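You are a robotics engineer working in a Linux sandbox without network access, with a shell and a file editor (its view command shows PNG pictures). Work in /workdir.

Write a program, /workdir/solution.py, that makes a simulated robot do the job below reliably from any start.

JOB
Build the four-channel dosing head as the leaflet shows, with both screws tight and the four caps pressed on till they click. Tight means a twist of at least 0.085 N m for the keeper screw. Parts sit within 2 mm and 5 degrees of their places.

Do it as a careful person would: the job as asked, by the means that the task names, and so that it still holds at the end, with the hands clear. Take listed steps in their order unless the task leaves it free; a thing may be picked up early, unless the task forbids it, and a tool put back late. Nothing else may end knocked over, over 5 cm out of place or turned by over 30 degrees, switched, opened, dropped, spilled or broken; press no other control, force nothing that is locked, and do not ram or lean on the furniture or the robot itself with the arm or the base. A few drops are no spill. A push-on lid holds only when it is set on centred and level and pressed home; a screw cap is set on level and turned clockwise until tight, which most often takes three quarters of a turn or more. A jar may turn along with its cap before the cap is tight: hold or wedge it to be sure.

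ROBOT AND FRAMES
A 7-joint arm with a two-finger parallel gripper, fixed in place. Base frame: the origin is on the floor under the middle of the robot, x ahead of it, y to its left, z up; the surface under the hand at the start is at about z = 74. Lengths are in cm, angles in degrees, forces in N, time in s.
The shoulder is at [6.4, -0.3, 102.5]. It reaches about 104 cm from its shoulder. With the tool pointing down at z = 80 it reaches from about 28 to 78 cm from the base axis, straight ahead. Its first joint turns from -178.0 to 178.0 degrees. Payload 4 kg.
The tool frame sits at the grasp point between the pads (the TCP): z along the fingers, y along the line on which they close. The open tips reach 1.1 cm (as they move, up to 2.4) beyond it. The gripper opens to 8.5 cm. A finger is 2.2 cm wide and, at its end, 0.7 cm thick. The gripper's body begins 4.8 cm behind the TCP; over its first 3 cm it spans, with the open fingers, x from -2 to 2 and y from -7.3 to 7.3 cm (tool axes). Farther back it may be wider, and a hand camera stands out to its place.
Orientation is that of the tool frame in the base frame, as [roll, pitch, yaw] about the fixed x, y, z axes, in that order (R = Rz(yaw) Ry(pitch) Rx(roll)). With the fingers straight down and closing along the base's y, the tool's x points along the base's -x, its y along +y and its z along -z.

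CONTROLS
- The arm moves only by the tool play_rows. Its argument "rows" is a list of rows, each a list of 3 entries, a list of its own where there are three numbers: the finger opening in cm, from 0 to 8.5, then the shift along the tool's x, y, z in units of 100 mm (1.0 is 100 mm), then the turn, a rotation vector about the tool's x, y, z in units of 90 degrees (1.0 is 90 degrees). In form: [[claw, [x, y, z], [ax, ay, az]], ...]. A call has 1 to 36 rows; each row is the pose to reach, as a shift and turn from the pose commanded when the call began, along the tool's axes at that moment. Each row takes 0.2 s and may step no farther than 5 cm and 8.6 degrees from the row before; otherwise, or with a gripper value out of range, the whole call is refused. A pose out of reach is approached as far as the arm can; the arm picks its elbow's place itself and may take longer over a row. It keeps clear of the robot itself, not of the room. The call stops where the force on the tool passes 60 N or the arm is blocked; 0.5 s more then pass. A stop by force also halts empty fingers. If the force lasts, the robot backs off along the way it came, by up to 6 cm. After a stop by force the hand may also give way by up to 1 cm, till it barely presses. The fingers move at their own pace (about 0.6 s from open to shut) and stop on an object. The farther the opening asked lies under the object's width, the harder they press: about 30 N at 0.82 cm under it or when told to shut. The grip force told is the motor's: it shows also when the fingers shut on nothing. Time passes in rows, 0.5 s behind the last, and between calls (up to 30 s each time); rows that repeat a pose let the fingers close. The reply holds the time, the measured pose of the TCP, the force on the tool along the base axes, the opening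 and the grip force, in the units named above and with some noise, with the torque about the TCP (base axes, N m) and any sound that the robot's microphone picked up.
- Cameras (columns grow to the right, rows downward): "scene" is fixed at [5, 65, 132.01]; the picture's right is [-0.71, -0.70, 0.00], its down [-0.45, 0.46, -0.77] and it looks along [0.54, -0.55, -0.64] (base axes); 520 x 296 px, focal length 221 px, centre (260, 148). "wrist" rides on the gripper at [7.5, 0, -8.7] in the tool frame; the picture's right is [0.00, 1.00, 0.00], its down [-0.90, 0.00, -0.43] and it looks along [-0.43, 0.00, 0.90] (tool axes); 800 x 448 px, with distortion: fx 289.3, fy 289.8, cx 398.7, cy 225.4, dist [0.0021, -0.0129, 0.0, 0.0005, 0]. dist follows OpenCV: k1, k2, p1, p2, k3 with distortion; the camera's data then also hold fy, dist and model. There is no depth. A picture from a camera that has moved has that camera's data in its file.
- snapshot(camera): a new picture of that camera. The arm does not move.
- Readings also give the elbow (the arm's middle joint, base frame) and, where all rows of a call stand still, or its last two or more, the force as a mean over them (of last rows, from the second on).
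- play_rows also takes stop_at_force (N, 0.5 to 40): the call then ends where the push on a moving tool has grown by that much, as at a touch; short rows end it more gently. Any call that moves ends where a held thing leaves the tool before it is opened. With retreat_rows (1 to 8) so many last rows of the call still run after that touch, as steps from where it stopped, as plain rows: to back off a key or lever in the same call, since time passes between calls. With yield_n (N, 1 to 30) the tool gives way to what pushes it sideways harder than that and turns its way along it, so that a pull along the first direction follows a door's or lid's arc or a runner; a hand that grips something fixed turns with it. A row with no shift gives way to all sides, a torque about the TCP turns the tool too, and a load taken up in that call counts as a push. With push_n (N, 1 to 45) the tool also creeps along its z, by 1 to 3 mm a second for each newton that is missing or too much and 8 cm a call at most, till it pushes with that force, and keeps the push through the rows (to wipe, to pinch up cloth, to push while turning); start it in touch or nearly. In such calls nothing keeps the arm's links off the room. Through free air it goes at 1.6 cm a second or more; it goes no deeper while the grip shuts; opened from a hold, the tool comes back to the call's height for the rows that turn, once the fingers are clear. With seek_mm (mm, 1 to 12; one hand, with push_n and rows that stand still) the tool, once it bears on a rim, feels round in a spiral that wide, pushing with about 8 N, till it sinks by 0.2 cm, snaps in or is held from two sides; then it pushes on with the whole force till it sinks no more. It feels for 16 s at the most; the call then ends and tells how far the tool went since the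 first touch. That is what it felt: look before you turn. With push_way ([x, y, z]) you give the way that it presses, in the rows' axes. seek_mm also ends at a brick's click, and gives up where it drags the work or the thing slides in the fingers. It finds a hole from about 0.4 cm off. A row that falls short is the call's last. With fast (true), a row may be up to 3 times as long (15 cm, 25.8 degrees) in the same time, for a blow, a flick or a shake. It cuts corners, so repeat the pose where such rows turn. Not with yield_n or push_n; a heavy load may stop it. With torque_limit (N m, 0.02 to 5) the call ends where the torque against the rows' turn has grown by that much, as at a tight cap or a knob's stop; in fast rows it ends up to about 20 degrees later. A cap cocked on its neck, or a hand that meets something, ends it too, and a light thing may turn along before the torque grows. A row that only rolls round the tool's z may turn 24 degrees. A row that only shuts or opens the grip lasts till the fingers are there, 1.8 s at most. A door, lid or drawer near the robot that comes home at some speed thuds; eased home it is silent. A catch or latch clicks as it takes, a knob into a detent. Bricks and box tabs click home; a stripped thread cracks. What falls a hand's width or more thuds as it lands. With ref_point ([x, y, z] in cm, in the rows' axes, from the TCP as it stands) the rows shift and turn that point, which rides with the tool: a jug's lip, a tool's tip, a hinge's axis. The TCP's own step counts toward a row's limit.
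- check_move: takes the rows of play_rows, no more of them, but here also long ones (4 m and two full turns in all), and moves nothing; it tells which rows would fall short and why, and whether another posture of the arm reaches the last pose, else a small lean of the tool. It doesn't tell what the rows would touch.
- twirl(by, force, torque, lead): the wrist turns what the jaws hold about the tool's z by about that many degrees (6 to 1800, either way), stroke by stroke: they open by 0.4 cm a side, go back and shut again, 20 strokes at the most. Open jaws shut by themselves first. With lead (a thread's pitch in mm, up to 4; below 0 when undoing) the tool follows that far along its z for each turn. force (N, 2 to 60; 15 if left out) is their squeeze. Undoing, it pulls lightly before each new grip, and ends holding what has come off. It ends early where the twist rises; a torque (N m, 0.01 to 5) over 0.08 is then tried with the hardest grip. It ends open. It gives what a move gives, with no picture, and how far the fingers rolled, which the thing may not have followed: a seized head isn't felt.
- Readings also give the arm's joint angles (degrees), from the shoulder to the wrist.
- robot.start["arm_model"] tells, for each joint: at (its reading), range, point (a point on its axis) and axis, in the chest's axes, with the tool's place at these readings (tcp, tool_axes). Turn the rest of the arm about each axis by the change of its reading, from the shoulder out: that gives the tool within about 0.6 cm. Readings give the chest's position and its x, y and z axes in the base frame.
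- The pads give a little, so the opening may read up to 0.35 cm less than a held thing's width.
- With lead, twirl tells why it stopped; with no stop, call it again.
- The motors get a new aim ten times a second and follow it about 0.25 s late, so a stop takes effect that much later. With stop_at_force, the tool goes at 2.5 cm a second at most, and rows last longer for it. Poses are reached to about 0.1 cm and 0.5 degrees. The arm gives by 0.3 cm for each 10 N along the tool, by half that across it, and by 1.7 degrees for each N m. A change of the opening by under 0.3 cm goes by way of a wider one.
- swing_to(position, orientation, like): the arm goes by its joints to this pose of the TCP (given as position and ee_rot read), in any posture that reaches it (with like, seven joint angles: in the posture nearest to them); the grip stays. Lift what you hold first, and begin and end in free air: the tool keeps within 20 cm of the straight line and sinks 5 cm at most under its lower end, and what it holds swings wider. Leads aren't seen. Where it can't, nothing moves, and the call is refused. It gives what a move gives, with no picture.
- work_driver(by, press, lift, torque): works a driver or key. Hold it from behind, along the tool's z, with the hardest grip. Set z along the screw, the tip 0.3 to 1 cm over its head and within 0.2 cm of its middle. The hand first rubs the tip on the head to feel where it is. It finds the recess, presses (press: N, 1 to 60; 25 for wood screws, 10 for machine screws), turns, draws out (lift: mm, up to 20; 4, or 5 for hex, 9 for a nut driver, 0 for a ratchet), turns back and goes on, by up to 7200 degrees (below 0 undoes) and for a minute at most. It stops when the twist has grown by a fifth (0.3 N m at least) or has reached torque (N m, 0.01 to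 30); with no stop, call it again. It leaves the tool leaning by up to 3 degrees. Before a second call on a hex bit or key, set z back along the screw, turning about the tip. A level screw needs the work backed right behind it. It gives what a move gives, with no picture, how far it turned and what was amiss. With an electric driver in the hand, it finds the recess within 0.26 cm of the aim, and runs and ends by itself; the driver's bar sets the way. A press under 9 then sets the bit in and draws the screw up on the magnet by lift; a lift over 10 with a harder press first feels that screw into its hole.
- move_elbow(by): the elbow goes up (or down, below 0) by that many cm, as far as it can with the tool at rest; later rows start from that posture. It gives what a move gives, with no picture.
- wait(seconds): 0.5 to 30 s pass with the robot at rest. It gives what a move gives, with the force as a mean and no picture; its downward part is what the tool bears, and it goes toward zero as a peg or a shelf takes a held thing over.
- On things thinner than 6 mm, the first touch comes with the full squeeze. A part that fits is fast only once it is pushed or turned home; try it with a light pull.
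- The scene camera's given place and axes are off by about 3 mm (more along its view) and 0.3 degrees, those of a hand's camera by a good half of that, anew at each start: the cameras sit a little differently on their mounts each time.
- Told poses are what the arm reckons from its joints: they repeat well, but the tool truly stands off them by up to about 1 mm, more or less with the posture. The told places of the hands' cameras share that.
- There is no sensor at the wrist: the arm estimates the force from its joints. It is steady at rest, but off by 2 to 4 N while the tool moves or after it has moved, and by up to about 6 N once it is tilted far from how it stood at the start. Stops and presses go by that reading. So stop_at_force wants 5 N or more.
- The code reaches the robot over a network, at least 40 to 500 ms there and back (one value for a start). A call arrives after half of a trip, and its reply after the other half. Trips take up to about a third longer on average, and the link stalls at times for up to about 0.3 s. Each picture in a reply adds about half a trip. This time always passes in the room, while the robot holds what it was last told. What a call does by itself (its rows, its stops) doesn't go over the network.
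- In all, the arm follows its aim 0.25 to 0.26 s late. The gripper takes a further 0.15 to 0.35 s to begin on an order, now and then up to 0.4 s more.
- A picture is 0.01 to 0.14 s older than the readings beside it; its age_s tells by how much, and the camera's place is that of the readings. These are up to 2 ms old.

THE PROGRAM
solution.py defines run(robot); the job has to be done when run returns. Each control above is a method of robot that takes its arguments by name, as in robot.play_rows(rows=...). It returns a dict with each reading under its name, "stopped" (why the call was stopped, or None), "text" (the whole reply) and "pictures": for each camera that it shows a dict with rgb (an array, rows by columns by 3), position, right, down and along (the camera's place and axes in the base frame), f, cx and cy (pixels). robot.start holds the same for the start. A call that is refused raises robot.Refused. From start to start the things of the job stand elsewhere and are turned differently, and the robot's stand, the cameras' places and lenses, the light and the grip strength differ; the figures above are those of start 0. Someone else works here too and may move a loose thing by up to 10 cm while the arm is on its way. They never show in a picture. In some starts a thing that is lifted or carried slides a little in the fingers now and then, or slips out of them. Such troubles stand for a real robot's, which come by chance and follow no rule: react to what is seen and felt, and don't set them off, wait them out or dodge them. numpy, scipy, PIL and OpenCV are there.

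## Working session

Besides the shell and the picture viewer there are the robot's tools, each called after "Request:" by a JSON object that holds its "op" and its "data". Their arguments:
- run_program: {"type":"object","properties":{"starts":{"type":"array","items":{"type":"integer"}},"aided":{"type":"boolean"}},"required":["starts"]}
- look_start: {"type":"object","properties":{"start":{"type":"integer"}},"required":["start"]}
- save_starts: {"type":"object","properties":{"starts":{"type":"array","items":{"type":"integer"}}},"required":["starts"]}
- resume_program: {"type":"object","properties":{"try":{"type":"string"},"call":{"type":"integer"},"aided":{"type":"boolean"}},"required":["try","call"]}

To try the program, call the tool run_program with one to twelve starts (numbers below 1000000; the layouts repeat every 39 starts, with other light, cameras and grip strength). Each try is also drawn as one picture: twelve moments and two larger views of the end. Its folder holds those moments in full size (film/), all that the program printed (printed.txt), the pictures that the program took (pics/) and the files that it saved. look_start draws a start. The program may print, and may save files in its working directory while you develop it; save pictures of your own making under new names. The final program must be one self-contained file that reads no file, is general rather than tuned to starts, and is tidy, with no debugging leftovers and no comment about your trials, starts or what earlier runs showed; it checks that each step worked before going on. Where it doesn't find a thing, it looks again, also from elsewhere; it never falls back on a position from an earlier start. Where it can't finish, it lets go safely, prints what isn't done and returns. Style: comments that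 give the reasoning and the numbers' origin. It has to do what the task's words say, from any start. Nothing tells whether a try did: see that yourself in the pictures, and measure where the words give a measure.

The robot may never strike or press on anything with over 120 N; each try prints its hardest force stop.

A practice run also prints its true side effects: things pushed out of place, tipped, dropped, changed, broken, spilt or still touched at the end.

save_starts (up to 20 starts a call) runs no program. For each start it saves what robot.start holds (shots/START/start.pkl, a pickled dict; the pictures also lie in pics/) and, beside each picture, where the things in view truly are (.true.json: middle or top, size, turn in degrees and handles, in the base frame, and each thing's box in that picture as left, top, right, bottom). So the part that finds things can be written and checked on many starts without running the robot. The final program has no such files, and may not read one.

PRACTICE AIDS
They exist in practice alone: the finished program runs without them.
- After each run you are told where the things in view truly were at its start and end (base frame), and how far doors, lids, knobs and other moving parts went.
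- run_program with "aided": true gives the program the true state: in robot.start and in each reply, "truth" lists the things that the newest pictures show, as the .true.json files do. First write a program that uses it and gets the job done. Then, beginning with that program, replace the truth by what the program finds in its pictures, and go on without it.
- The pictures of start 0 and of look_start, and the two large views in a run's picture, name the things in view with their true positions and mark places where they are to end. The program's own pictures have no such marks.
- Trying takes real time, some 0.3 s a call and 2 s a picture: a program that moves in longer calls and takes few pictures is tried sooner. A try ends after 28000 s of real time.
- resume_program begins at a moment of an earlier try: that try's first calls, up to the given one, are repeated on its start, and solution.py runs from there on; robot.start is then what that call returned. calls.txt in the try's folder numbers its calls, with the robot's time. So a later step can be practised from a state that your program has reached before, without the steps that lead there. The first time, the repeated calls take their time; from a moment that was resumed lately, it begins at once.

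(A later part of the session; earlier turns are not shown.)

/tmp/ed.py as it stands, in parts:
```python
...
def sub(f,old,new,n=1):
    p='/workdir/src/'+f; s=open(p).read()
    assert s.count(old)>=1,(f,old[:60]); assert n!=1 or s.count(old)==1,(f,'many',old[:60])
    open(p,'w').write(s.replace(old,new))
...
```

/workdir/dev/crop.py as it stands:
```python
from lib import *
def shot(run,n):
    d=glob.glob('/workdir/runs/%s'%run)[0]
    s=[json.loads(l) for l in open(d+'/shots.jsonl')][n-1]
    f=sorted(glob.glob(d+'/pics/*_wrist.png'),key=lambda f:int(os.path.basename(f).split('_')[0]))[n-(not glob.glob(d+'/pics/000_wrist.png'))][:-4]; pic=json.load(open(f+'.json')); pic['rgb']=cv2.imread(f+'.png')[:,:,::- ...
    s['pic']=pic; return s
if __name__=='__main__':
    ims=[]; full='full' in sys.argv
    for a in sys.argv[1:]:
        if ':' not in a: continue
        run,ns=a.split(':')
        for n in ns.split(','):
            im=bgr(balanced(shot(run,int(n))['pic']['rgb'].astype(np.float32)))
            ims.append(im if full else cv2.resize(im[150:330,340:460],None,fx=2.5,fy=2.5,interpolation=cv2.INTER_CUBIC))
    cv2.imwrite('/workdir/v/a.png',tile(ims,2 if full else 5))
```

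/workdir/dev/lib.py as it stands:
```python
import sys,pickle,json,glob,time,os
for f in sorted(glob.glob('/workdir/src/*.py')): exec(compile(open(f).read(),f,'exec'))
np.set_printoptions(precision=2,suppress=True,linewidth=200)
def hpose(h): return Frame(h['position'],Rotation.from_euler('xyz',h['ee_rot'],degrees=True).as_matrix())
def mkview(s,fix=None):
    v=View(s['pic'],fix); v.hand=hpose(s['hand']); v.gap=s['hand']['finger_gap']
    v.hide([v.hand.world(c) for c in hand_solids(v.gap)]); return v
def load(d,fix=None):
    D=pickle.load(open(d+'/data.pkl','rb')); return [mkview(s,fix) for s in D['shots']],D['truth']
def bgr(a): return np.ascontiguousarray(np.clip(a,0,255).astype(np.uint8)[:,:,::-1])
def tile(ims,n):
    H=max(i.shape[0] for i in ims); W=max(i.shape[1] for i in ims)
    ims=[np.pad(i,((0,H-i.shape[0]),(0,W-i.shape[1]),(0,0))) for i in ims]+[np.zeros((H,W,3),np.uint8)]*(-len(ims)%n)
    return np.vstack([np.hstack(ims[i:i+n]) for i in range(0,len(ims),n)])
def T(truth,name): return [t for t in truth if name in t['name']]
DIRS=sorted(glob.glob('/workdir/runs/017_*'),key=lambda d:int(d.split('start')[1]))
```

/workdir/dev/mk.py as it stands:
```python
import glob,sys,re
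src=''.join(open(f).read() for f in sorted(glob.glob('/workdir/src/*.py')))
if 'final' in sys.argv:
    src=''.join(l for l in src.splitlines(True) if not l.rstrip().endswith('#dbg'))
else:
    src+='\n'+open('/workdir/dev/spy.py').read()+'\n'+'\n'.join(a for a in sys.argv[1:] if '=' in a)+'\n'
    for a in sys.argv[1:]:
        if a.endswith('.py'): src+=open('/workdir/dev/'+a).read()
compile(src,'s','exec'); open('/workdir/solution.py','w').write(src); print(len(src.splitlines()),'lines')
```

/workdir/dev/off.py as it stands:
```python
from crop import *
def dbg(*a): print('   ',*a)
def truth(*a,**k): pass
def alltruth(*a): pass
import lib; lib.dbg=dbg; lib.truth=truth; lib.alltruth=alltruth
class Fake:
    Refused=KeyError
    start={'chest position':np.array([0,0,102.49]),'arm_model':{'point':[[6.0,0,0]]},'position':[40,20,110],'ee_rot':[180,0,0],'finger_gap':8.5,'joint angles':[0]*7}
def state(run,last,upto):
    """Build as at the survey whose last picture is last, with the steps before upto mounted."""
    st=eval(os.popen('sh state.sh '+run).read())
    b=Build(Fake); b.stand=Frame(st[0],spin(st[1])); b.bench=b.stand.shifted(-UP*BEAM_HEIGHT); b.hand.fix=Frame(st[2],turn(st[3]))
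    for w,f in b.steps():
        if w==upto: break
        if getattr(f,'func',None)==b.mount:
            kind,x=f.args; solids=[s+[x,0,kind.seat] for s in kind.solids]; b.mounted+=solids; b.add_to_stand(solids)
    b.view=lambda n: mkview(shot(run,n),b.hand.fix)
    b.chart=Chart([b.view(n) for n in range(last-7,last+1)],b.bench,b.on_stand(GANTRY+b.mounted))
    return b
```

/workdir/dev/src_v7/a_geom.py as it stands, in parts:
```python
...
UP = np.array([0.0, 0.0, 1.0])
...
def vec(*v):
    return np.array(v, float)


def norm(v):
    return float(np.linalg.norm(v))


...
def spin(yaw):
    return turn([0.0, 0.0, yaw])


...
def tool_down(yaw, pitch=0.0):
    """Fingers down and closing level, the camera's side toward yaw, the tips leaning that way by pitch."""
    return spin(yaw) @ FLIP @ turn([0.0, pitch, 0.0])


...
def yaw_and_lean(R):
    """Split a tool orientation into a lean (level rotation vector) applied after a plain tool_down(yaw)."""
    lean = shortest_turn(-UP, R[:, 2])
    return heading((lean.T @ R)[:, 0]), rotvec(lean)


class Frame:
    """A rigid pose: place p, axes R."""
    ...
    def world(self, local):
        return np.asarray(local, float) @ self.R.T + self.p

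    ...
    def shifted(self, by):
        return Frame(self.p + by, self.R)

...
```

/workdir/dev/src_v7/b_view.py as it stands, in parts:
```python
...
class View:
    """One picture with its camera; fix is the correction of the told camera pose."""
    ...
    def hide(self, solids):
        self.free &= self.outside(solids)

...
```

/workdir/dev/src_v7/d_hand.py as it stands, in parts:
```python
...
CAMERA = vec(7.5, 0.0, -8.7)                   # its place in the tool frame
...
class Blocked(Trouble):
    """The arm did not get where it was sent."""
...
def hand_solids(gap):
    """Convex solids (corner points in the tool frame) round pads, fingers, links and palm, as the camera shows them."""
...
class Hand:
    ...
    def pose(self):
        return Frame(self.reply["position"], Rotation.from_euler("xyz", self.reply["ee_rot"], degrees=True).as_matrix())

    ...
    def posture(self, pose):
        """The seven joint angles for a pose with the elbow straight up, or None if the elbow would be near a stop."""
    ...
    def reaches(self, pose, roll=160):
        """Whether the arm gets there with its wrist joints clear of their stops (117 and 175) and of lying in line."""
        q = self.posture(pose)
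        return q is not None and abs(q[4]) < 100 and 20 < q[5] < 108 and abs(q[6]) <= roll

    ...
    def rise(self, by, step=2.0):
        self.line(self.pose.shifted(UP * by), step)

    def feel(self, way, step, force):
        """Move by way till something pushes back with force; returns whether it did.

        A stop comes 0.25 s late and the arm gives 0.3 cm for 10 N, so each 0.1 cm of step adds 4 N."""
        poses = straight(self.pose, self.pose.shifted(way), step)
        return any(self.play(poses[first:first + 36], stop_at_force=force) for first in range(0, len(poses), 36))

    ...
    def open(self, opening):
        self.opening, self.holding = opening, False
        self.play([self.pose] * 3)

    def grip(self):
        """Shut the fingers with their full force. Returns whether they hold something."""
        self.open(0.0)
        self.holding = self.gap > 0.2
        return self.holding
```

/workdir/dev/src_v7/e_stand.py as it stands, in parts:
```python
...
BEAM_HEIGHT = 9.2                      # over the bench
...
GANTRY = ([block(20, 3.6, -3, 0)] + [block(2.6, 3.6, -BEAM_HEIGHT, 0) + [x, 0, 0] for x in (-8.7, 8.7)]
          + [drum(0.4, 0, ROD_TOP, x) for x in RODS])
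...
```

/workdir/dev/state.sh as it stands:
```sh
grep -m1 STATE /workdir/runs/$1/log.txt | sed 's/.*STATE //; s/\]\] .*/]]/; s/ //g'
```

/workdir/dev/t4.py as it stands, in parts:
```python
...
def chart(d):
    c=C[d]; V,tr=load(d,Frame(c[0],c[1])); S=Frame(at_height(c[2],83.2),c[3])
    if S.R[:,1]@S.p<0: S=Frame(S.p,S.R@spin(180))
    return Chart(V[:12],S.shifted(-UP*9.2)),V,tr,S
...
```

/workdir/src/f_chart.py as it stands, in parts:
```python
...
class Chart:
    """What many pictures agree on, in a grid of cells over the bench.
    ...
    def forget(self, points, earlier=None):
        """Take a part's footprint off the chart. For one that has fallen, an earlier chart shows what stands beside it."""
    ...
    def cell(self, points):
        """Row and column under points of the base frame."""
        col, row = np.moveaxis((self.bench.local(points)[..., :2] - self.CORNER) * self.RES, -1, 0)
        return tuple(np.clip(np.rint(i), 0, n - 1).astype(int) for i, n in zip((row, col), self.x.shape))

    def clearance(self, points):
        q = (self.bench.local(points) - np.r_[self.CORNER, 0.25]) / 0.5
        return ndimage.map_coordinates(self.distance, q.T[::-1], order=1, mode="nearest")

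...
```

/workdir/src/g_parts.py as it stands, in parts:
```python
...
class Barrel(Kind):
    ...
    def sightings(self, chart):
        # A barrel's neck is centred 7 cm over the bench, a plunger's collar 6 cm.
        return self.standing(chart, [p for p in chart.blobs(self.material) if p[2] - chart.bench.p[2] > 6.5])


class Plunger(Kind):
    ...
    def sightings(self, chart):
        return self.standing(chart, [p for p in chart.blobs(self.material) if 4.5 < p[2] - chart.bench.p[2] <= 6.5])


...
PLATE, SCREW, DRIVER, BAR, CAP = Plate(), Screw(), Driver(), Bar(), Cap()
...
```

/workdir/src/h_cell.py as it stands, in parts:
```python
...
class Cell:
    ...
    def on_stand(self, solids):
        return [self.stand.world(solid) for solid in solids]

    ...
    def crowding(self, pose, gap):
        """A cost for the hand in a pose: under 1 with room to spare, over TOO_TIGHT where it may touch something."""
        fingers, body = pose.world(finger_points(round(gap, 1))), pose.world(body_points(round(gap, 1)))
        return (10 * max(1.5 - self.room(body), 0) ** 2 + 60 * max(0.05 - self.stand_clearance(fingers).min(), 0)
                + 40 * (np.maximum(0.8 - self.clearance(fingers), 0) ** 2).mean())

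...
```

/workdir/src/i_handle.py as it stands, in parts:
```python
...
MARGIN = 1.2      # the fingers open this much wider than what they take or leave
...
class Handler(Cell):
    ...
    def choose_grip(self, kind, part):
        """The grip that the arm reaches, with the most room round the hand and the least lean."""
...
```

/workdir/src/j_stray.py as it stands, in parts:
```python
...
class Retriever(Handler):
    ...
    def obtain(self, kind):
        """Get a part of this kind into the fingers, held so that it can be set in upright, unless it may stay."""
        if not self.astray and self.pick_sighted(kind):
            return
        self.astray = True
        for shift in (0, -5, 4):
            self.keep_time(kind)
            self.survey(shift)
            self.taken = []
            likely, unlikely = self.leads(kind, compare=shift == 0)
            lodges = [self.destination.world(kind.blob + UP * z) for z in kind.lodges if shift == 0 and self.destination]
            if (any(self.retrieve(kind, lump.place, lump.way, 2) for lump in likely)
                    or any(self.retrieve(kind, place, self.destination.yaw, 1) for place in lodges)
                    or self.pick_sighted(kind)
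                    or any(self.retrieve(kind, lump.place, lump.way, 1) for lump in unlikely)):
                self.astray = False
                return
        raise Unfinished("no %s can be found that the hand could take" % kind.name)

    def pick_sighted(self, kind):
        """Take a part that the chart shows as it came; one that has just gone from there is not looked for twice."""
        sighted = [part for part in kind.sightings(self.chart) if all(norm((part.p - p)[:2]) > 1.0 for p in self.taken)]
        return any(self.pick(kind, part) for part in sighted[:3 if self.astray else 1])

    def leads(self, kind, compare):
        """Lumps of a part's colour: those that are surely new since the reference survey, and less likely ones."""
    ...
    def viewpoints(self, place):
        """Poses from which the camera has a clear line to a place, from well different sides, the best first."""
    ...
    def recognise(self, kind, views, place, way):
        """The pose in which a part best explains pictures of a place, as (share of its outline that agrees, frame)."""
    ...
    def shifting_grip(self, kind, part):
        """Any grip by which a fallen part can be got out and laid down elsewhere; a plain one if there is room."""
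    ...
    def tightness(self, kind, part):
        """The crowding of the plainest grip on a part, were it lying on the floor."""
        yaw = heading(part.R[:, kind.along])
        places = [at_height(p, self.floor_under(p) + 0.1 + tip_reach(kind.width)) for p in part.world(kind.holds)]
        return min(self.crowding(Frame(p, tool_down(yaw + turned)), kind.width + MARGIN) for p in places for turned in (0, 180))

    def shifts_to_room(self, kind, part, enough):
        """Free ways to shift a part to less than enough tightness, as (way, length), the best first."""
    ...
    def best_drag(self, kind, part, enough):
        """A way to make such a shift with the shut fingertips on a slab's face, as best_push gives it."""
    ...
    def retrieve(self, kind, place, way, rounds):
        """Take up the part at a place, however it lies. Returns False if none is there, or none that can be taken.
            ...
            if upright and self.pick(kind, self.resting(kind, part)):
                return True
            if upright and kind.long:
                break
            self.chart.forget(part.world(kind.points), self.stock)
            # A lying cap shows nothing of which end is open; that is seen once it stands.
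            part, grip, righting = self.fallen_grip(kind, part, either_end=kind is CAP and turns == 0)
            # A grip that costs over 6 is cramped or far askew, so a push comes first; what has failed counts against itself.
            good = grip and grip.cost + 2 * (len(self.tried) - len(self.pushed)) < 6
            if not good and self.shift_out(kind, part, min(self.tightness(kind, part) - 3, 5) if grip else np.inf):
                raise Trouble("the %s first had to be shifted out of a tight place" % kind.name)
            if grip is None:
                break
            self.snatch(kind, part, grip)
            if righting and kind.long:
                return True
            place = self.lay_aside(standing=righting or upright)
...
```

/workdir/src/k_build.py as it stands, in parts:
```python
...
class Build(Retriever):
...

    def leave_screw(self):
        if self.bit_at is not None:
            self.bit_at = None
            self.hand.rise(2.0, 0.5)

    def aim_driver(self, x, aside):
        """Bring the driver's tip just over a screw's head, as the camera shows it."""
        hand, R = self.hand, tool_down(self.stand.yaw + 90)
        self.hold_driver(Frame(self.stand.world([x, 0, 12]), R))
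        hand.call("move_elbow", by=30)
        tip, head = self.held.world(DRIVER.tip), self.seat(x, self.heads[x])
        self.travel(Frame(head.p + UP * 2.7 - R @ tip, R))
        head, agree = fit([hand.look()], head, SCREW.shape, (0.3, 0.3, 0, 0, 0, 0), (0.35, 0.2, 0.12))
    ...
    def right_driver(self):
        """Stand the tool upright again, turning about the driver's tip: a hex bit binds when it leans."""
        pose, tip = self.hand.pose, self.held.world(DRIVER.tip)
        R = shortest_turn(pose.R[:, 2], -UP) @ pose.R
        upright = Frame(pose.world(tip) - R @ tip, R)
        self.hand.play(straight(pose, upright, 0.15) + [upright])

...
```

Request:
{"op": "run_program", "data": {"starts": [139,140,141,142,143,144]}}

```text
start 139: the program ran to its end; ended at 1572 s after 358 calls; force stops 0; side effects: none; picture: runs/038_start139/film.png
truly, at the start (base frame, cm): wide syringe barrel middle [36.0, 61.4, 78.2], turned -47.0 degrees; wide plunger middle [60.3, 37.9, 78.6], turned -54.0 degrees; narrow syringe barrel middle [30.8, 67.0, 78.2], turned -47.0 degrees; narrow plunger middle [55.8, 44.0, 78.6], turned -54.0 degrees; narrow syringe barrel middle [33.4, 64.2, 78.2], turned -47.0 degrees; narrow plunger middle [58.0, 40.9, 78.6], turned -54.0 degrees; wide syringe barrel middle [38.6, 58.6, 78.2], turned -47.0 degrees; wide plunger middle [62.5, 34.8, 78.6], turned -54.0 degrees; keeper plate middle [15.6, 71.1, 74.3], turned 47.0 degrees; drive bar middle [37.4, 30.5, 75.7], turned -49.0 degrees; retaining cap middle [72.1, 27.5, 74.7], turned -154.0 degrees; retaining cap middle [45.9, 50.5, 74.7], turned -38.0 degrees; keeper screw middle [20.4, 46.8, 75.0], turned 20.0 degrees; keeper screw middle [52.5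, 22.8, 75.0], turned 34.0 degrees; head stand middle [41.4, 41.4, 81.8], turned -45.0 degrees; plate rest middle [24.4, 56.2, 74.6], turned -45.0 degrees
truly, at the end (base frame, cm): wide syringe barrel middle [46.5, 35.2, 82.2], turned -44.0 degrees; wide plunger middle [60.3, 37.9, 78.6], turned -54.0 degrees; narrow syringe barrel middle [42.9, 40.0, 81.8], turned 47.0 degrees; narrow plunger middle [55.8, 44.0, 78.6], turned -54.0 degrees; narrow syringe barrel middle [44.7, 37.6, 82.0], turned 59.0 degrees; narrow plunger middle [58.0, 40.9, 78.6], turned -54.0 degrees; wide syringe barrel middle [41.1, 42.3, 81.6], turned -90.0 degrees; wide plunger middle [62.5, 34.8, 78.6], turned -54.0 degrees; keeper plate middle [43.6, 38.9, 84.6], turned 127.0 degrees; drive bar middle [37.4, 30.5, 75.7], turned -49.0 degrees; retaining cap middle [52.4, 16.3, 74.7], turned -4.0 degrees; retaining cap middle [72.1, 27.5, 74.7], turned -154.0 degrees; retaining cap middle [45.9, 50.5, 74.7], turned -38.0 degrees; retaining cap middle [47.5, 21.3, 74.7], turned 163.0 degrees; keeper screw middle [39.5, 44.4, 84.0], turned 44.0 degrees; keeper screw middle [47.8, 33.3, 85.0], turned 141.0 degrees
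Trying again: a move fell short: None
Trying again: a screw's head does not show
Trying again: a screw's head does not show
Trying again: a screw's head does not show
Trying again: a screw's head does not show
Trying again: a screw's head does not show
Trying again: a screw's head does not show
Trying again: a screw's head does not show
Trying again: a screw's head does not show
Stopped because a screw's head does not show. Not done: tightening, plunger 1, plunger 2, plunger 3, plunger 4, drive bar, cap 1, cap 2, cap 3, cap 4.

start 140: the program ran to its end; ended at 2347 s after 611 calls; force stops 0; side effects: none; picture: runs/038_start140/film.png
truly, at the start (base frame, cm): wide syringe barrel middle [57.7, 27.2, 78.2], turned -75.0 degrees; wide plunger middle [60.0, -22.9, 78.6], turned -55.0 degrees; narrow syringe barrel middle [55.7, 34.5, 78.2], turned -75.0 degrees; narrow plunger middle [55.6, -16.6, 78.6], turned -55.0 degrees; narrow syringe barrel middle [56.7, 30.9, 78.2], turned -75.0 degrees; narrow plunger middle [57.8, -19.8, 78.6], turned -55.0 degrees; wide syringe barrel middle [58.7, 23.5, 78.2], turned -75.0 degrees; wide plunger middle [62.2, -26.0, 78.6], turned -55.0 degrees; keeper plate middle [44.2, 32.7, 74.9], turned 103.0 degrees; drive bar middle [35.8, 1.5, 75.7], turned -76.0 degrees; retaining cap middle [58.7, -33.7, 74.7], turned -108.0 degrees; retaining cap middle [44.6, -31.4, 74.7], turned -82.0 degrees; retaining cap middle [35.0, -22.6, 74.7], turned 158.0 degrees; retaining cap middle [29.5, -3.7, 74.7], turned 70.0 degrees; keeper screw middle [44.8, -8.6, 75.0], turned -113.0 degrees; keeper screw middle [34.2, -13.2, 75.0], turned -164.0 degrees
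truly, at the end (base frame, cm): keeper plate middle [48.5, 5.0, 83.8], turned 90.0 degrees; drive bar middle [48.5, 5.1, 86.6], turned -90.0 degrees; retaining cap middle [48.5, 3.6, 87.9], turned 0.0 degrees; retaining cap middle [48.5, 0.6, 87.9], turned 28.0 degrees; retaining cap middle [48.5, 9.6, 87.9], turned -92.0 degrees; retaining cap middle [48.5, 6.6, 87.9], turned -101.0 degrees; head stand middle [48.5, 5.0, 81.8], turned -90.0 degrees; green hex driver middle [45.2, -21.6, 79.7], turned 9.0 degrees; plate rest middle [35.8, 1.5, 74.6], turned -76.0 degrees; screw holder middle [44.5, -17.8, 75.7], turned -81.0 degrees; plunger holder middle [58.9, -21.3, 75.9], turned -55.0 degrees; leaflet middle [80.2, 7.6, 87.3], turned -88.0 degrees; plate rest middle [47.2, 27.5, 74.6], turned -92.0 degrees; barrel holder middle [57.1, 29.0, 76.5], turned -75.0 degrees

start 141: the program ran to its end; ended at 1953 s after 540 calls; force stops 0; side effects: none; picture: runs/038_start141/film.png
truly, at the start (base frame, cm): wide syringe barrel middle [50.8, 50.2, 78.2], turned -48.0 degrees; wide plunger middle [78.4, 19.0, 78.6], turned -18.0 degrees; narrow syringe barrel middle [45.7, 55.9, 78.2], turned -48.0 degrees; narrow plunger middle [71.2, 21.3, 78.6], turned -18.0 degrees; narrow syringe barrel middle [48.2, 53.0, 78.2], turned -48.0 degrees; narrow plunger middle [74.8, 20.2, 78.6], turned -18.0 degrees; wide syringe barrel middle [53.3, 47.4, 78.2], turned -48.0 degrees; wide plunger middle [82.0, 17.8, 78.6], turned -18.0 degrees; keeper plate middle [26.9, 38.9, 74.3], turned -58.0 degrees; drive bar middle [40.3, 22.0, 75.7], turned -41.0 degrees; retaining cap middle [53.7, 11.6, 74.7], turned -37.0 degrees; retaining cap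 middle [50.8, 18.2, 74.7], turned -142.0 degrees; retaining cap middle [52.6, 5.7, 74.7], turned -16.0 degrees; retaining cap middle [69.7, 30.4, 74.7], turned 148.0 degrees; keeper screw middle [43.7, 25.5, 75.0], turned -147.0 degrees; head stand middle [52.0, 30.8, 81.8], turned -45.0 degrees
truly, at the end (base frame, cm): keeper plate middle [52.0, 30.8, 83.8], turned 135.0 degrees; drive bar middle [52.1, 30.8, 86.6], turned -45.0 degrees; retaining cap middle [51.0, 31.9, 87.9], turned -77.0 degrees; retaining cap middle [48.9, 34.1, 87.9], turned -163.0 degrees; retaining cap middle [55.3, 27.6, 87.9], turned -57.0 degrees; retaining cap middle [53.1, 29.8, 87.9], turned 93.0 degrees; head stand middle [52.0, 30.8, 81.8], turned -45.0 degrees; green hex driver middle [69.0, 8.0, 79.7], turned 63.0 degrees; plate rest middle [40.3, 22.0, 74.6], turned -41.0 degrees; screw holder middle [65.6, 9.9, 75.7], turned -27.0 degrees; plunger holder middle [76.6, 19.6, 75.9], turned -18.0 degrees; barrel holder middle [49.6, 51.7, 76.5], turned -48.0 degrees; leaflet middle [77.9, 49.7, 87.3], turned -38.0 degrees; plate rest middle [35.0, 45.6, 74.6], turned -45.0 degrees

start 142: the program ran to its end; ended at 2095 s after 568 calls; force stops 0; side effects: none; picture: runs/038_start142/film.png
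truly, at the start (base frame, cm): wide syringe barrel middle [36.1, 51.5, 78.2], turned -53.0 degrees; wide plunger middle [68.7, 17.9, 78.6], turned -49.0 degrees; narrow syringe barrel middle [31.5, 57.5, 78.2], turned -53.0 degrees; narrow plunger middle [63.7, 23.6, 78.6], turned -49.0 degrees; narrow syringe barrel middle [33.8, 54.5, 78.2], turned -53.0 degrees; narrow plunger middle [66.2, 20.8, 78.6], turned -49.0 degrees; wide syringe barrel middle [38.3, 48.4, 78.2], turned -53.0 degrees; wide plunger middle [71.2, 15.0, 78.6], turned -49.0 degrees; keeper plate middle [25.0, 38.4, 74.6], turned -134.0 degrees; drive bar middle [34.3, 23.1, 75.7], turned -65.0 degrees; retaining cap middle [50.7, 3.4, 74.7], turned 129.0 degrees; retaining cap middle [53.1, 38.6, 74.7], turned 129.0 degrees; retaining cap middle [54.2, 20.3, 74.7], turned -1.0 degrees; retaining cap middle [64.8, -8.1, 74.7], turned -67.0 degrees; keeper screw middle [79.1, 16.9, 75.0], turned -59.0 degrees; keeper screw middle [55.7, -1.2, 75.0], turned -87.0 degrees
truly, at the end (base frame, cm): keeper plate middle [44.8, 30.7, 83.8], turned 135.0 degrees; drive bar middle [44.9, 30.8, 86.6], turned 135.0 degrees; retaining cap middle [43.9, 31.9, 87.9], turned 110.0 degrees; retaining cap middle [46.0, 29.8, 87.9], turned 65.0 degrees; retaining cap middle [41.7, 33.9, 87.9], turned -111.0 degrees; retaining cap middle [48.1, 27.6, 87.9], turned -82.0 degrees; head stand middle [44.9, 30.8, 81.8], turned -45.0 degrees; green hex driver middle [62.0, 8.6, 79.7], turned 47.0 degrees; plate rest middle [34.3, 23.0, 74.6], turned -65.0 degrees; plunger holder middle [67.4, 19.3, 75.9], turned -49.0 degrees; screw holder middle [59.1, 11.4, 75.7], turned -42.0 degrees; leaflet middle [67.9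, 50.0, 87.3], turned -50.0 degrees; barrel holder middle [34.9, 52.9, 76.5], turned -53.0 degrees; plate rest middle [27.9, 45.7, 74.6], turned -45.0 degrees
Trying again: the part slipped out of the fingers
Trying again: the driver does not take hold of the screw

start 143: the program ran to its end; ended at 1870 s after 531 calls; force stops 0; side effects: none; picture: runs/038_start143/film.png
truly, at the start (base frame, cm): wide syringe barrel middle [41.3, 55.4, 78.2], turned -46.0 degrees; narrow syringe barrel middle [36.0, 60.9, 78.2], turned -46.0 degrees; narrow plunger middle [60.6, 23.7, 78.6], turned -44.0 degrees; narrow plunger middle [63.3, 21.1, 78.6], turned -44.0 degrees; wide syringe barrel middle [43.9, 52.6, 78.2], turned -46.0 degrees; keeper plate middle [16.2, 43.9, 74.3], turned 174.0 degrees; drive bar middle [32.4, 25.1, 75.7], turned -41.0 degrees; retaining cap middle [31.4, 16.3, 74.7], turned -50.0 degrees; retaining cap middle [64.6, 32.2, 74.7], turned 58.0 degrees; retaining cap middle [62.0, 12.0, 74.7], turned -39.0 degrees; retaining cap middle [40.3, 9.3, 74.7], turned -82.0 degrees; keeper screw middle [51.0, 47.3, 75.0], turned -174.0 degrees; keeper screw middle [53.2, 43.0, 75.0], turned 31.0 degrees; green hex driver middle [52.8, 9.9, 79.7], turned 66.0 degrees; screw holder middle [49.2, 11.7, 75.7], turned -24.0 degrees; plunger holder middle [64.7, 19.8, 75.9], turned -44.0 degrees
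truly, at the end (base frame, cm): keeper plate middle [41.4, 34.3, 83.8], turned 134.0 degrees; drive bar middle [41.4, 34.3, 86.6], turned -45.0 degrees; retaining cap middle [40.3, 35.3, 87.9], turned 151.0 degrees; retaining cap middle [44.6, 31.1, 87.9], turned 22.0 degrees; retaining cap middle [38.2, 37.5, 87.9], turned 56.0 degrees; retaining cap middle [42.5, 33.2, 87.9], turned -137.0 degrees; head stand middle [41.4, 34.3, 81.8], turned -45.0 degrees; green hex driver middle [52.9, 10.0, 79.7], turned 66.0 degrees; plate rest middle [32.4, 25.1, 74.6], turned -41.0 degrees; screw holder middle [49.1, 11.6, 75.7], turned -25.0 degrees; plunger holder middle [64.7, 19.8, 75.9], turned -44.0 degrees; leaflet middle [63.2, 56.9, 87.3], turned -51.0 degrees; barrel holder middle [39.9, 56.7, 76.5], turned -46.0 degrees; plate rest middle [24.4, 49.1, 74.6], turned -45.0 degrees

start 144: the program ran to its end; ended at 579 s after 179 calls; force stops 0; side effects: none; picture: runs/038_start144/film.png
truly, at the start (base frame, cm): wide syringe barrel middle [37.1, 50.5, 78.2], turned -40.0 degrees; wide plunger middle [70.3, 17.2, 78.6], turned -60.0 degrees; narrow syringe barrel middle [31.2, 55.4, 78.2], turned -40.0 degrees; narrow syringe barrel middle [34.1, 52.9, 78.2], turned -40.0 degrees; narrow plunger middle [68.4, 20.5, 78.6], turned -60.0 degrees; wide syringe barrel middle [40.0, 48.0, 78.2], turned -40.0 degrees; wide plunger middle [72.2, 13.9, 78.6], turned -60.0 degrees; keeper plate middle [40.0, 68.8, 74.3], turned -53.0 degrees; drive bar middle [37.8, 23.4, 75.7], turned -37.0 degrees; retaining cap middle [45.9, 8.5, 74.7], turned -109.0 degrees; retaining cap middle [33.4, 16.7, 74.7], turned 146.0 degrees; keeper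 screw middle [50.7, 37.7, 75.0], turned 107.0 degrees; green hex driver middle [60.4, 4.4, 79.7], turned 47.0 degrees; screw holder middle [57.5, 7.2, 75.7], turned -43.0 degrees; plate rest middle [37.8, 23.4, 74.6], turned -37.0 degrees; head stand middle [44.9, 30.8, 81.8], turned -45.0 degrees
truly, at the end (base frame, cm): wide syringe barrel middle [48.1, 27.6, 81.0], turned -47.0 degrees; wide plunger middle [70.3, 17.2, 78.6], turned -60.0 degrees; narrow syringe barrel middle [43.8, 31.8, 81.0], turned 160.0 degrees; narrow plunger middle [66.5, 23.8, 78.6], turned -60.0 degrees; narrow syringe barrel middle [46.0, 29.7, 81.0], turned -175.0 degrees; narrow plunger middle [68.4, 20.5, 78.6], turned -60.0 degrees; wide syringe barrel middle [41.7, 33.9, 81.0], turned -65.0 degrees; wide plunger middle [72.2, 13.9, 78.6], turned -60.0 degrees; keeper plate middle [44.6, 75.1, 74.3], turned -55.0 degrees; drive bar middle [37.8, 23.4, 75.7], turned -37.0 degrees; retaining cap middle [45.9, 8.5, 74.7], turned -109.0 degrees; retaining cap middle [33.4, 16.7, 74.7], turned 146.0 degrees; retaining cap middle [67.6, 4.3, 74.7], turned -87.0 degrees; retaining cap middle [56.7, 33.8, 74.7], turned 2.0 degrees; keeper screw middle [82.0, 15.5, 75.0], turned 111.0 degrees; keeper screw middle [50.7, 37.7, 75.0], turned 107.0 degrees
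Stopped because no keeper plate can be found that the hand could take. Not done: keeper plate, screw 1, screw 2, tightening, plunger 1, plunger 2, plunger 3, plunger 4, drive bar, cap 1, cap 2, cap 3, cap 4.
```

```bash
cd /workdir; md5sum solution.py; ls runs/038_start139/pics | grep png | tr '\n' ' ' | sed 's/_wrist.png//g'; echo; grep -n -E 'work_driver|swing_to|move_elbow' runs/038_start139/calls.txt | head -24 | cut -d: -f2 | tr '\n' ';'; echo; ls runs/038_start144/pics | grep png | tr '\n' ' ' | sed 's/_wrist.png//g'; ls runs/038_start144
```

```text
7cd1b91bd85ea2a017dc7786e338042c  solution.py
000_scene.png 000 004 006 009 013 018 023 025 028 030 033 035 038 040 044 046 054 068 071 078 094 097 104 119 121 128 141 143 149 150 161 163 165 167 170 172 174 176 180 182 188 198 201 203 209 223 226 228 234 237 246 249 262 265 271 274 289 292 298 301 308 311 320 323 325 327 330 333 335 337 341 344 346 348 351 354 356 358 361 364 366 368 372 375 377 379 382 385 387 389 392 395 397 399 402 404 
2 8.1 s swing_to;31 79.0 s move_elbow;143 393.7 s move_elbow;196 526.3 s move_elbow;202 600.5 s work_driver;206 611.8 s move_elbow;211 695.0 s work_driver;213 745.8 s work_driver;215 796.9 s work_driver;219 807.4 s move_elbow;223 863.4 s work_driver;227 875.0 s move_elbow;232 941.9 s work_driver;234 991.5 s work_driver;236 1055.0 s work_driver;238 1075.5 s work_driver;242 1084.6 s move_elbow;246 1154.7 s work_driver;250 1165.6 s move_elbow;255 1238.1 s work_driver;259 1248.7 s move_elbow;263 1310.3 s work_driver;267 1321.6 s swing_to;270 1327.1 s move_elbow;
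000_scene.png 000 004 006 009 013 018 023 025 028 030 033 035 038 040 045 047 055 070 072 080 095 098 105 118 121 128 142 144 146 148 150 153 155 157 159 161 165 167 170 173 175 178 181 183 185 187 189 191 193 196 199 201 203 206 208 210 212 214 calls.txt
film
film.png
pics
printed.txt
solution.py
```

View /workdir/runs/038_start144/film.png

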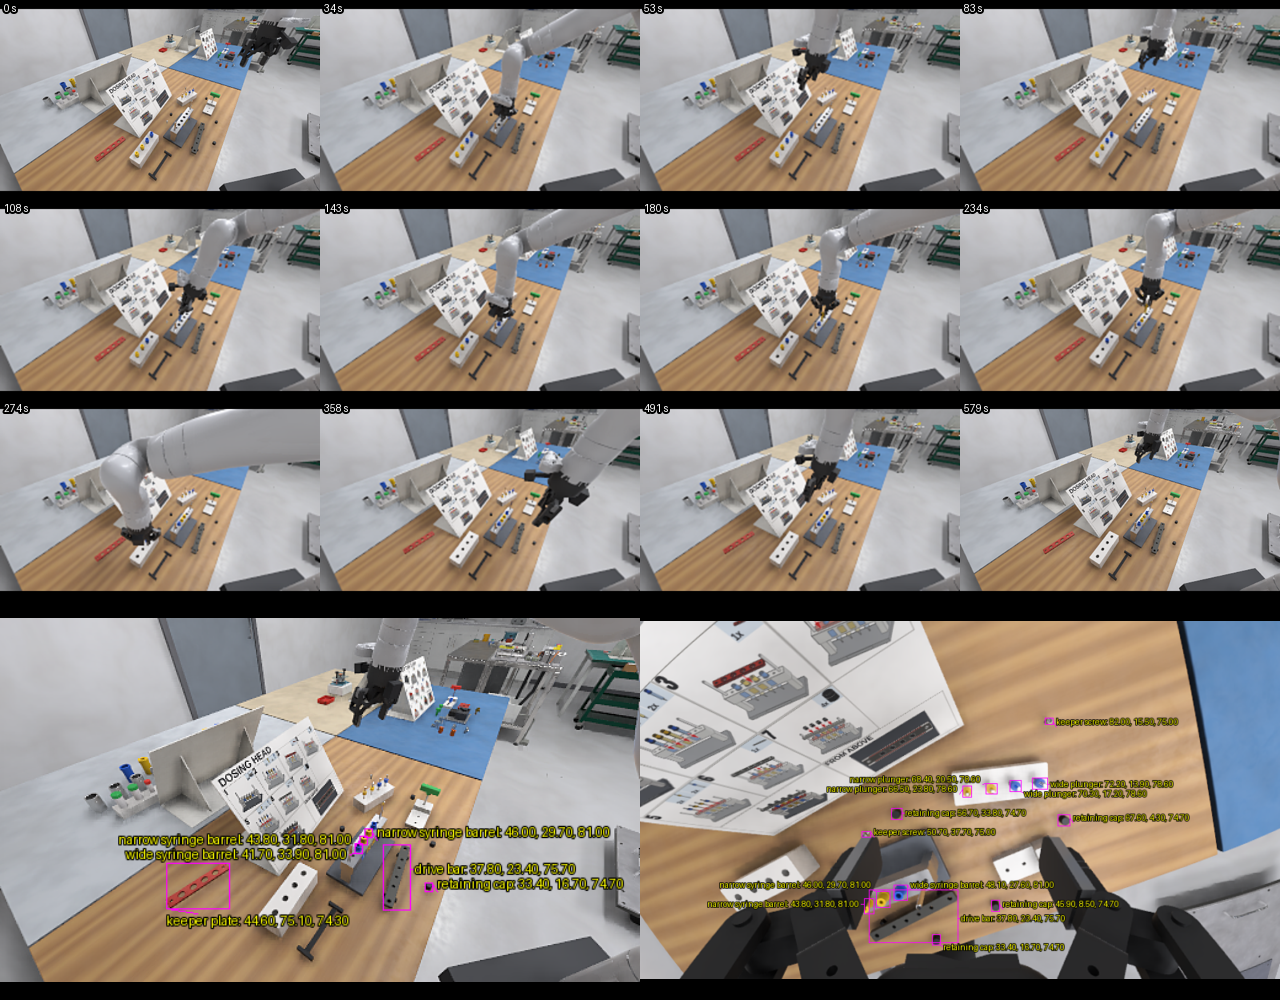

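View /workdir/runs/038_start139/film.png

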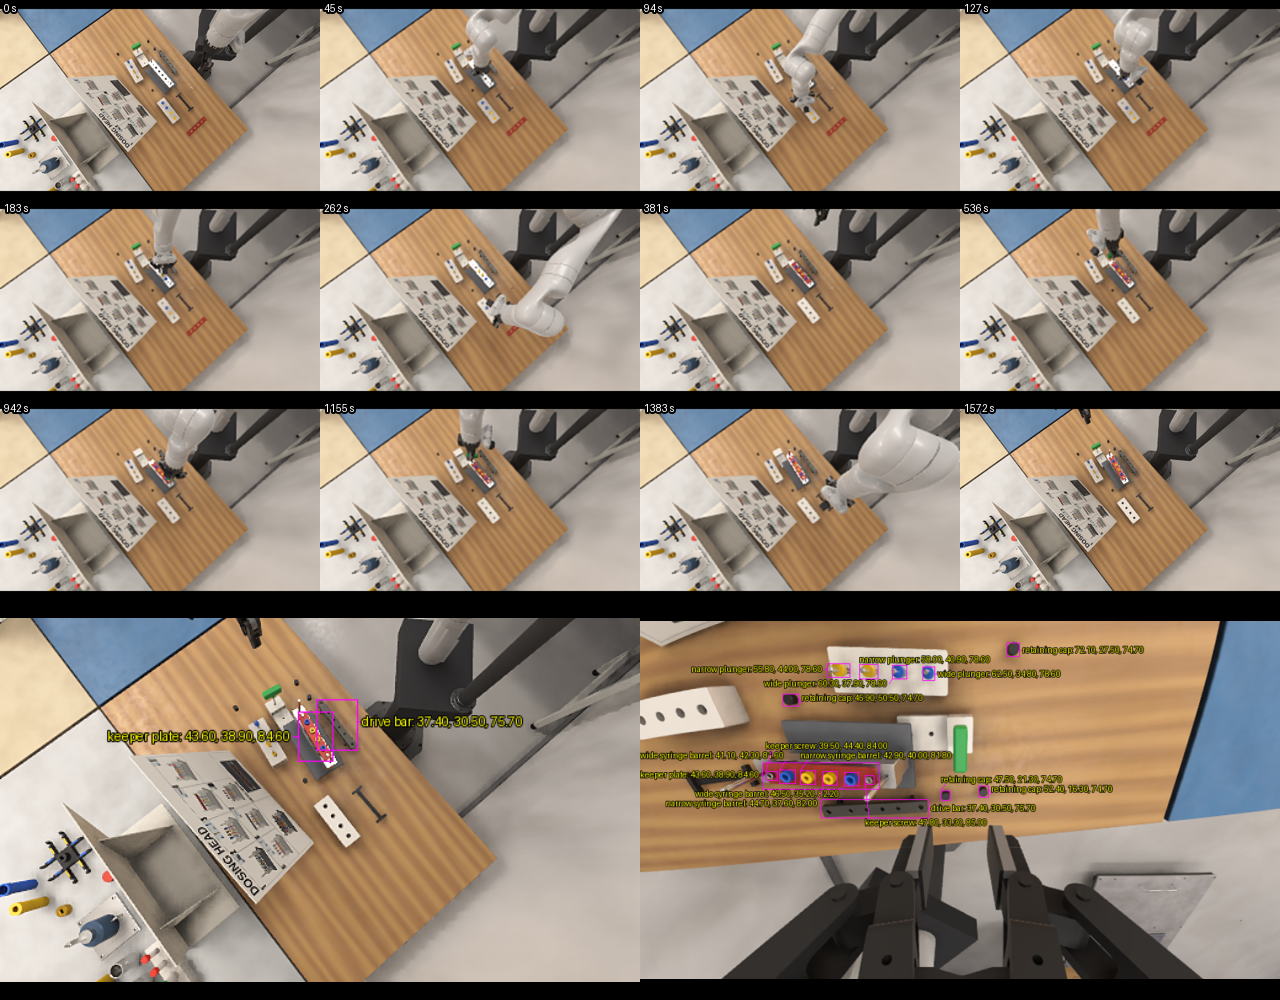

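```bash
cd /workdir; sed -n 255,272p runs/038_start139/calls.txt | tr '\n' ';'; echo; python - <<'EOF'
import cv2,numpy as np,json
ns=(301,308,311,320)
im=[cv2.imread('runs/038_start139/pics/%03d_wrist.png'%n) for n in ns]
cv2.imwrite('v/a.png',cv2.resize(np.vstack([np.hstack(im[:2]),np.hstack(im[2:])]),None,fx=.8,fy=.8,interpolation=cv2.INTER_AREA))
EOF
cat > dev/t46.py <<'EOF'
from off import *
def V(n):
    f='/workdir/runs/038_start144/pics/%03d_wrist'%n; pic=json.load(open(f+'.json')); pic['rgb']=cv2.imread(f+'.png')[:,:,::-1]
    v=View(pic); R=v.cam.R@np.array([[0,1,0],[-.9,0,-.43],[-.43,0,.9]]); v.hide([Frame(v.cam.p-R@CAMERA,R).world(s) for s in hand_solids(8.5)]); return v
b=Build(Fake); b.hand.shoulder=vec(6.4,-.3,102.5); b.stand=Frame([44.9,30.8,83.2],spin(-45)); b.bench=b.stand.shifted(-UP*BEAM_HEIGHT)
b.stock=Chart([V(n) for n in (23,25,28,30,33,35,38,40)],b.bench,b.on_stand(GANTRY))
b.chart=Chart([V(n) for n in (144,146,148,150,153,155,157,159)],b.bench,b.on_stand(GANTRY))
print([ (p.p,p.yaw) for p in PLATE.sightings(b.chart)]); b.leads(PLATE,True)
for n in (161,165,167,170,173,175,178): print(n,V(n).cam.p)
P=Frame([44.6,75.1,74.6],spin(-55)); c=b.chart.cell(P.p)
print('open',b.chart.open_bench[c],'brink',b.chart.brink[c],'h',b.chart.height[c],'clear',b.clearance(P.world([[0,0,1],[0,0,5],[0,0,10]])))
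b.chart.forget(P.world(PLATE.points),b.stock)
print('grip',b.choose_grip(PLATE,P)); t=time.time(); g=b.shifting_grip(PLATE,P); print('shifting',g and (g.cost,yaw_and_lean(g.pose.R),g.point),time.time()-t)
print('tight',b.tightness(PLATE,P),'shifts',b.shifts_to_room(PLATE,P,np.inf)[:4]); print('drag',b.best_drag(PLATE,P,np.inf))
print('viewpoints',[(q.world(CAMERA)) for q in itertools.islice(b.viewpoints(P.p),3)])
for pitch in (0,12,25,32,40,50): print(pitch,[b.hand.reaches(Frame(P.world([x,0,2.3]),tool_down(63,pitch))) for x in (-6.5,0,6.5)],b.hand.posture(Frame(P.world([0,0,2.3]),tool_down(63,pitch))))
EOF
cd dev; timeout 200 python t46.py
```

```text
255 1238.1 s work_driver;256 1239.8 s play_rows;257 1246.3 s play_rows;258 1246.5 s snapshot;259 1248.7 s move_elbow;260 1253.7 s play_rows;261 1253.9 s snapshot;262 1256.0 s play_rows;263 1310.3 s work_driver;264 1311.9 s play_rows;265 1315.6 s play_rows;266 1318.1 s play_rows;267 1321.6 s swing_to;268 1325.7 s play_rows;269 1325.9 s snapshot;270 1327.1 s move_elbow;271 1332.8 s play_rows;272 1333.0 s snapshot;
[(array([44.54, 75.12, 74.34]), 124.44893513331714)]
    leads [([41.6, 76.4, 77.5], 0.72)] 0
161 [ 66.54  27.31 114.99]
165 [ 42.42  68.74 100.11]
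167 [33.7  63.61 95.37]
170 [ 44.66  50.59 102.83]
173 [ 47.36  30.97 102.54]
175 [ 40.64  37.81 101.02]
178 [ 40.75  23.91 101.01]
open True brink 0.0 h 2.2 clear [-0.25  3.6   8.6 ]
    grip None None
grip None
shifting (np.float64(2.1317969820374234), (117.66962033800027, array([27.56,  0.47,  0.  ])), array([ 0. ,  0. , -0.3])) 0.7510466575622559
tight 0.03439811712934672 shifts [(array([-0.42, -0.91,  0.  ]), 1.5), (array([-0.94, -0.34,  0.  ]), 3), (array([-0.82, -0.57,  0.  ]), 3), (array([-0.64, -0.77,  0.  ]), 3)]
drag (<lib.Frame object at 0x7ff5fe2e6210>, array([-0.63, -1.36,  0.  ]))
viewpoints [array([42.31, 73.78, 93.42]), array([30.69, 67.07, 92.44])]
0 [False, False, False] None
12 [False, False, False] None
25 [False, True, True] [63.15597525746359, np.float64(76.3689938621032), 0.0, np.float64(27.311035437091093), 0.08443985918542592, 51.32008237495928, -0.19413397670600016]
32 [True, True, True] [63.16359415217798, np.float64(70.49589466302311), 0.0, np.float64(44.69836111065901), 0.16000813190186364, 32.80595092809504, -0.27322440640362056]
40 [True, False, False] [63.17245510826522, np.float64(67.43234744105348), 0.0, np.float64(57.56589162180415), 0.4282387604624611, 15.002288880128027, -0.545751408800564]
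50 [False, False, False] [63.18329704769021, np.float64(66.73198482924022), 0.0, np.float64(68.53004553963524), 178.46927031683902, 5.2637538665126025, -178.59354376031214]
```

View /workdir/v/a.png

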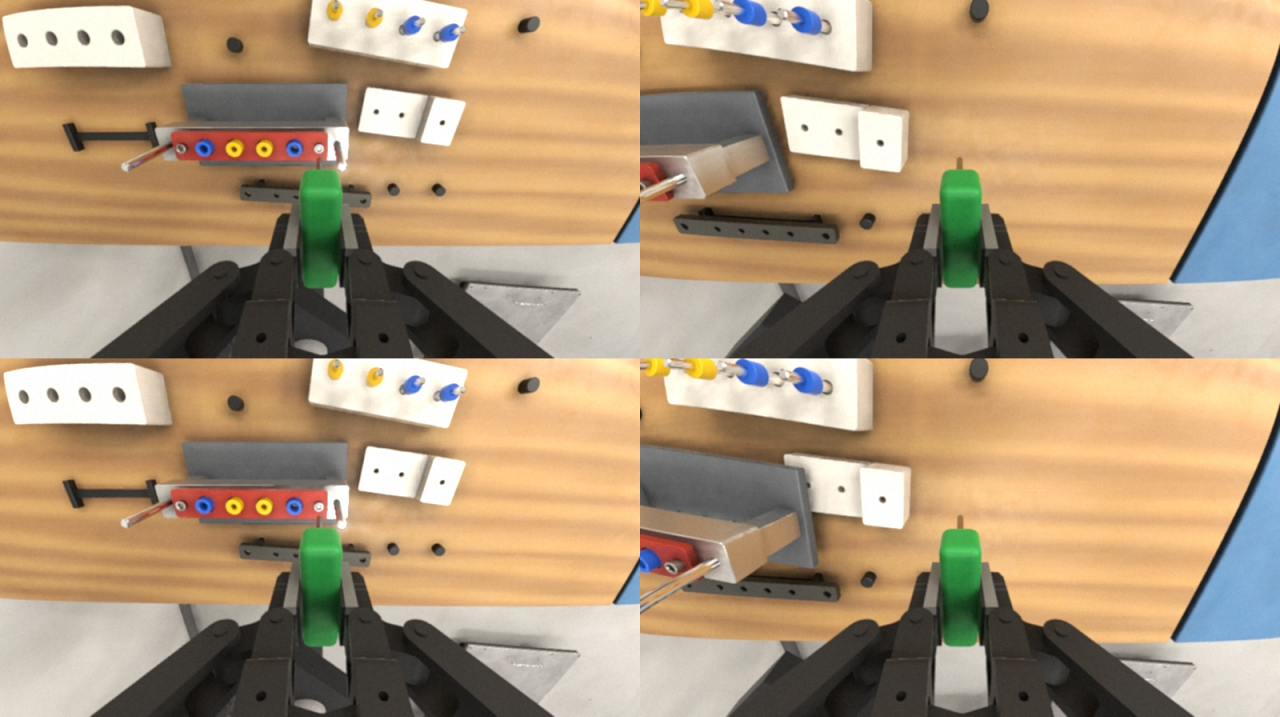

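```bash
cd /workdir; cp -r src dev/src_v8; cat > /tmp/e8.py <<'EOF'
exec(open('/tmp/ed.py').read())
sub('k_build.py','''    def leave_screw(self):
        if self.bit_at is not None:
            self.bit_at = None
            self.hand.rise(2.0, 0.5)
''','''    def leave_screw(self):
        """Draw the bit out gently, and right it where it drags: one that binds in the recess would lift the stand."""
        if self.bit_at is not None:
            hand, self.bit_at = self.hand, None
            clear = hand.pose.p[2] + 2.0
            for force in (8, 8, 12, 16):
                hand.feel(UP * (clear - hand.pose.p[2]), 0.25, force)
                if hand.pose.p[2] > clear - 0.5:
                    return
                self.right_driver()
            raise Blocked("the driver does not come out of the screw")
''')
sub('j_stray.py','''                    or self.pick_sighted(kind)
''','''                    or self.pick_sighted(kind)
                    or kind.along == 0 and any(self.retrieve(kind, part.world(kind.blob), part.yaw, 2) for part in kind.sightings(self.chart))
''')
sub('j_stray.py','''        """The crowding of the plainest grip on a part, were it lying on the floor."""''',
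'''        """The crowding of the plainest grip on a part, were it lying on the floor; for a slab also its lack of reach."""''')
sub('j_stray.py','''        return min(self.crowding(Frame(p, tool_down(yaw + turned)), kind.width + MARGIN) for p in places for turned in (0, 180))
''','''        # The hand cannot lean across a slab that it grips, and with the fingers straight down it reaches 71 cm.
        too_far = (kind.along == 0) * max(norm((part.p - self.hand.shoulder)[:2]) - 71, 0)
        return too_far + min(self.crowding(Frame(p, tool_down(yaw + side)), kind.width + MARGIN) for p in places for side in (0, 180))
''')
sub('j_stray.py','''            good = grip and grip.cost + 2''','''            good = grip and not (upright and kind.along == 0) and grip.cost + 2''')
EOF
python /tmp/e8.py; cd dev; python - <<'EOF'
s=open('t46.py').read()
s=s[:s.index("print([ (p.p")]+'''
P=PLATE.sightings(b.chart)[0]
m,Q=b.recognise(PLATE,[V(n) for n in (165,167,170)],P.world(PLATE.blob),P.yaw); print('match',m,Q.p,Q.R[:,2])
P=Frame([44.6,75.1,74.6],spin(-55)); b.chart.forget(P.world(PLATE.points),b.stock)
t=b.tightness(PLATE,P); t0=time.time(); d=b.best_drag(PLATE,P,min(t-3,5)); print('tight',t,'drag',d and (d[1],yaw_and_lean(d[0].R)),time.time()-t0)
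if d: b.choose_grip(PLATE,P.shifted(d[1]))
'''
open('t47.py','w').write(s)
EOF
timeout 150 python t47.py
```

```text
match 0.9287079977219104 [44.42 75.04 74.65] [-0.01  0.01  1.  ]
tight 13.558950763091323 drag (array([ -9.64, -11.49,   0.  ]), (29.999999999999993, array([ 20.  , -34.64,   0.  ]))) 0.14592790603637695
    grip (180, 0, 0.0) 0.7481489405093822
```

```bash
cd /workdir; python dev/mk.py final; grep -c 'dbg\|Spy' solution.py; cp solution.py dev/final_2.py; md5sum solution.py
```

```text
2341 lines
0
b1997a3550ddc43c0cfad39096f2a946  solution.py
```

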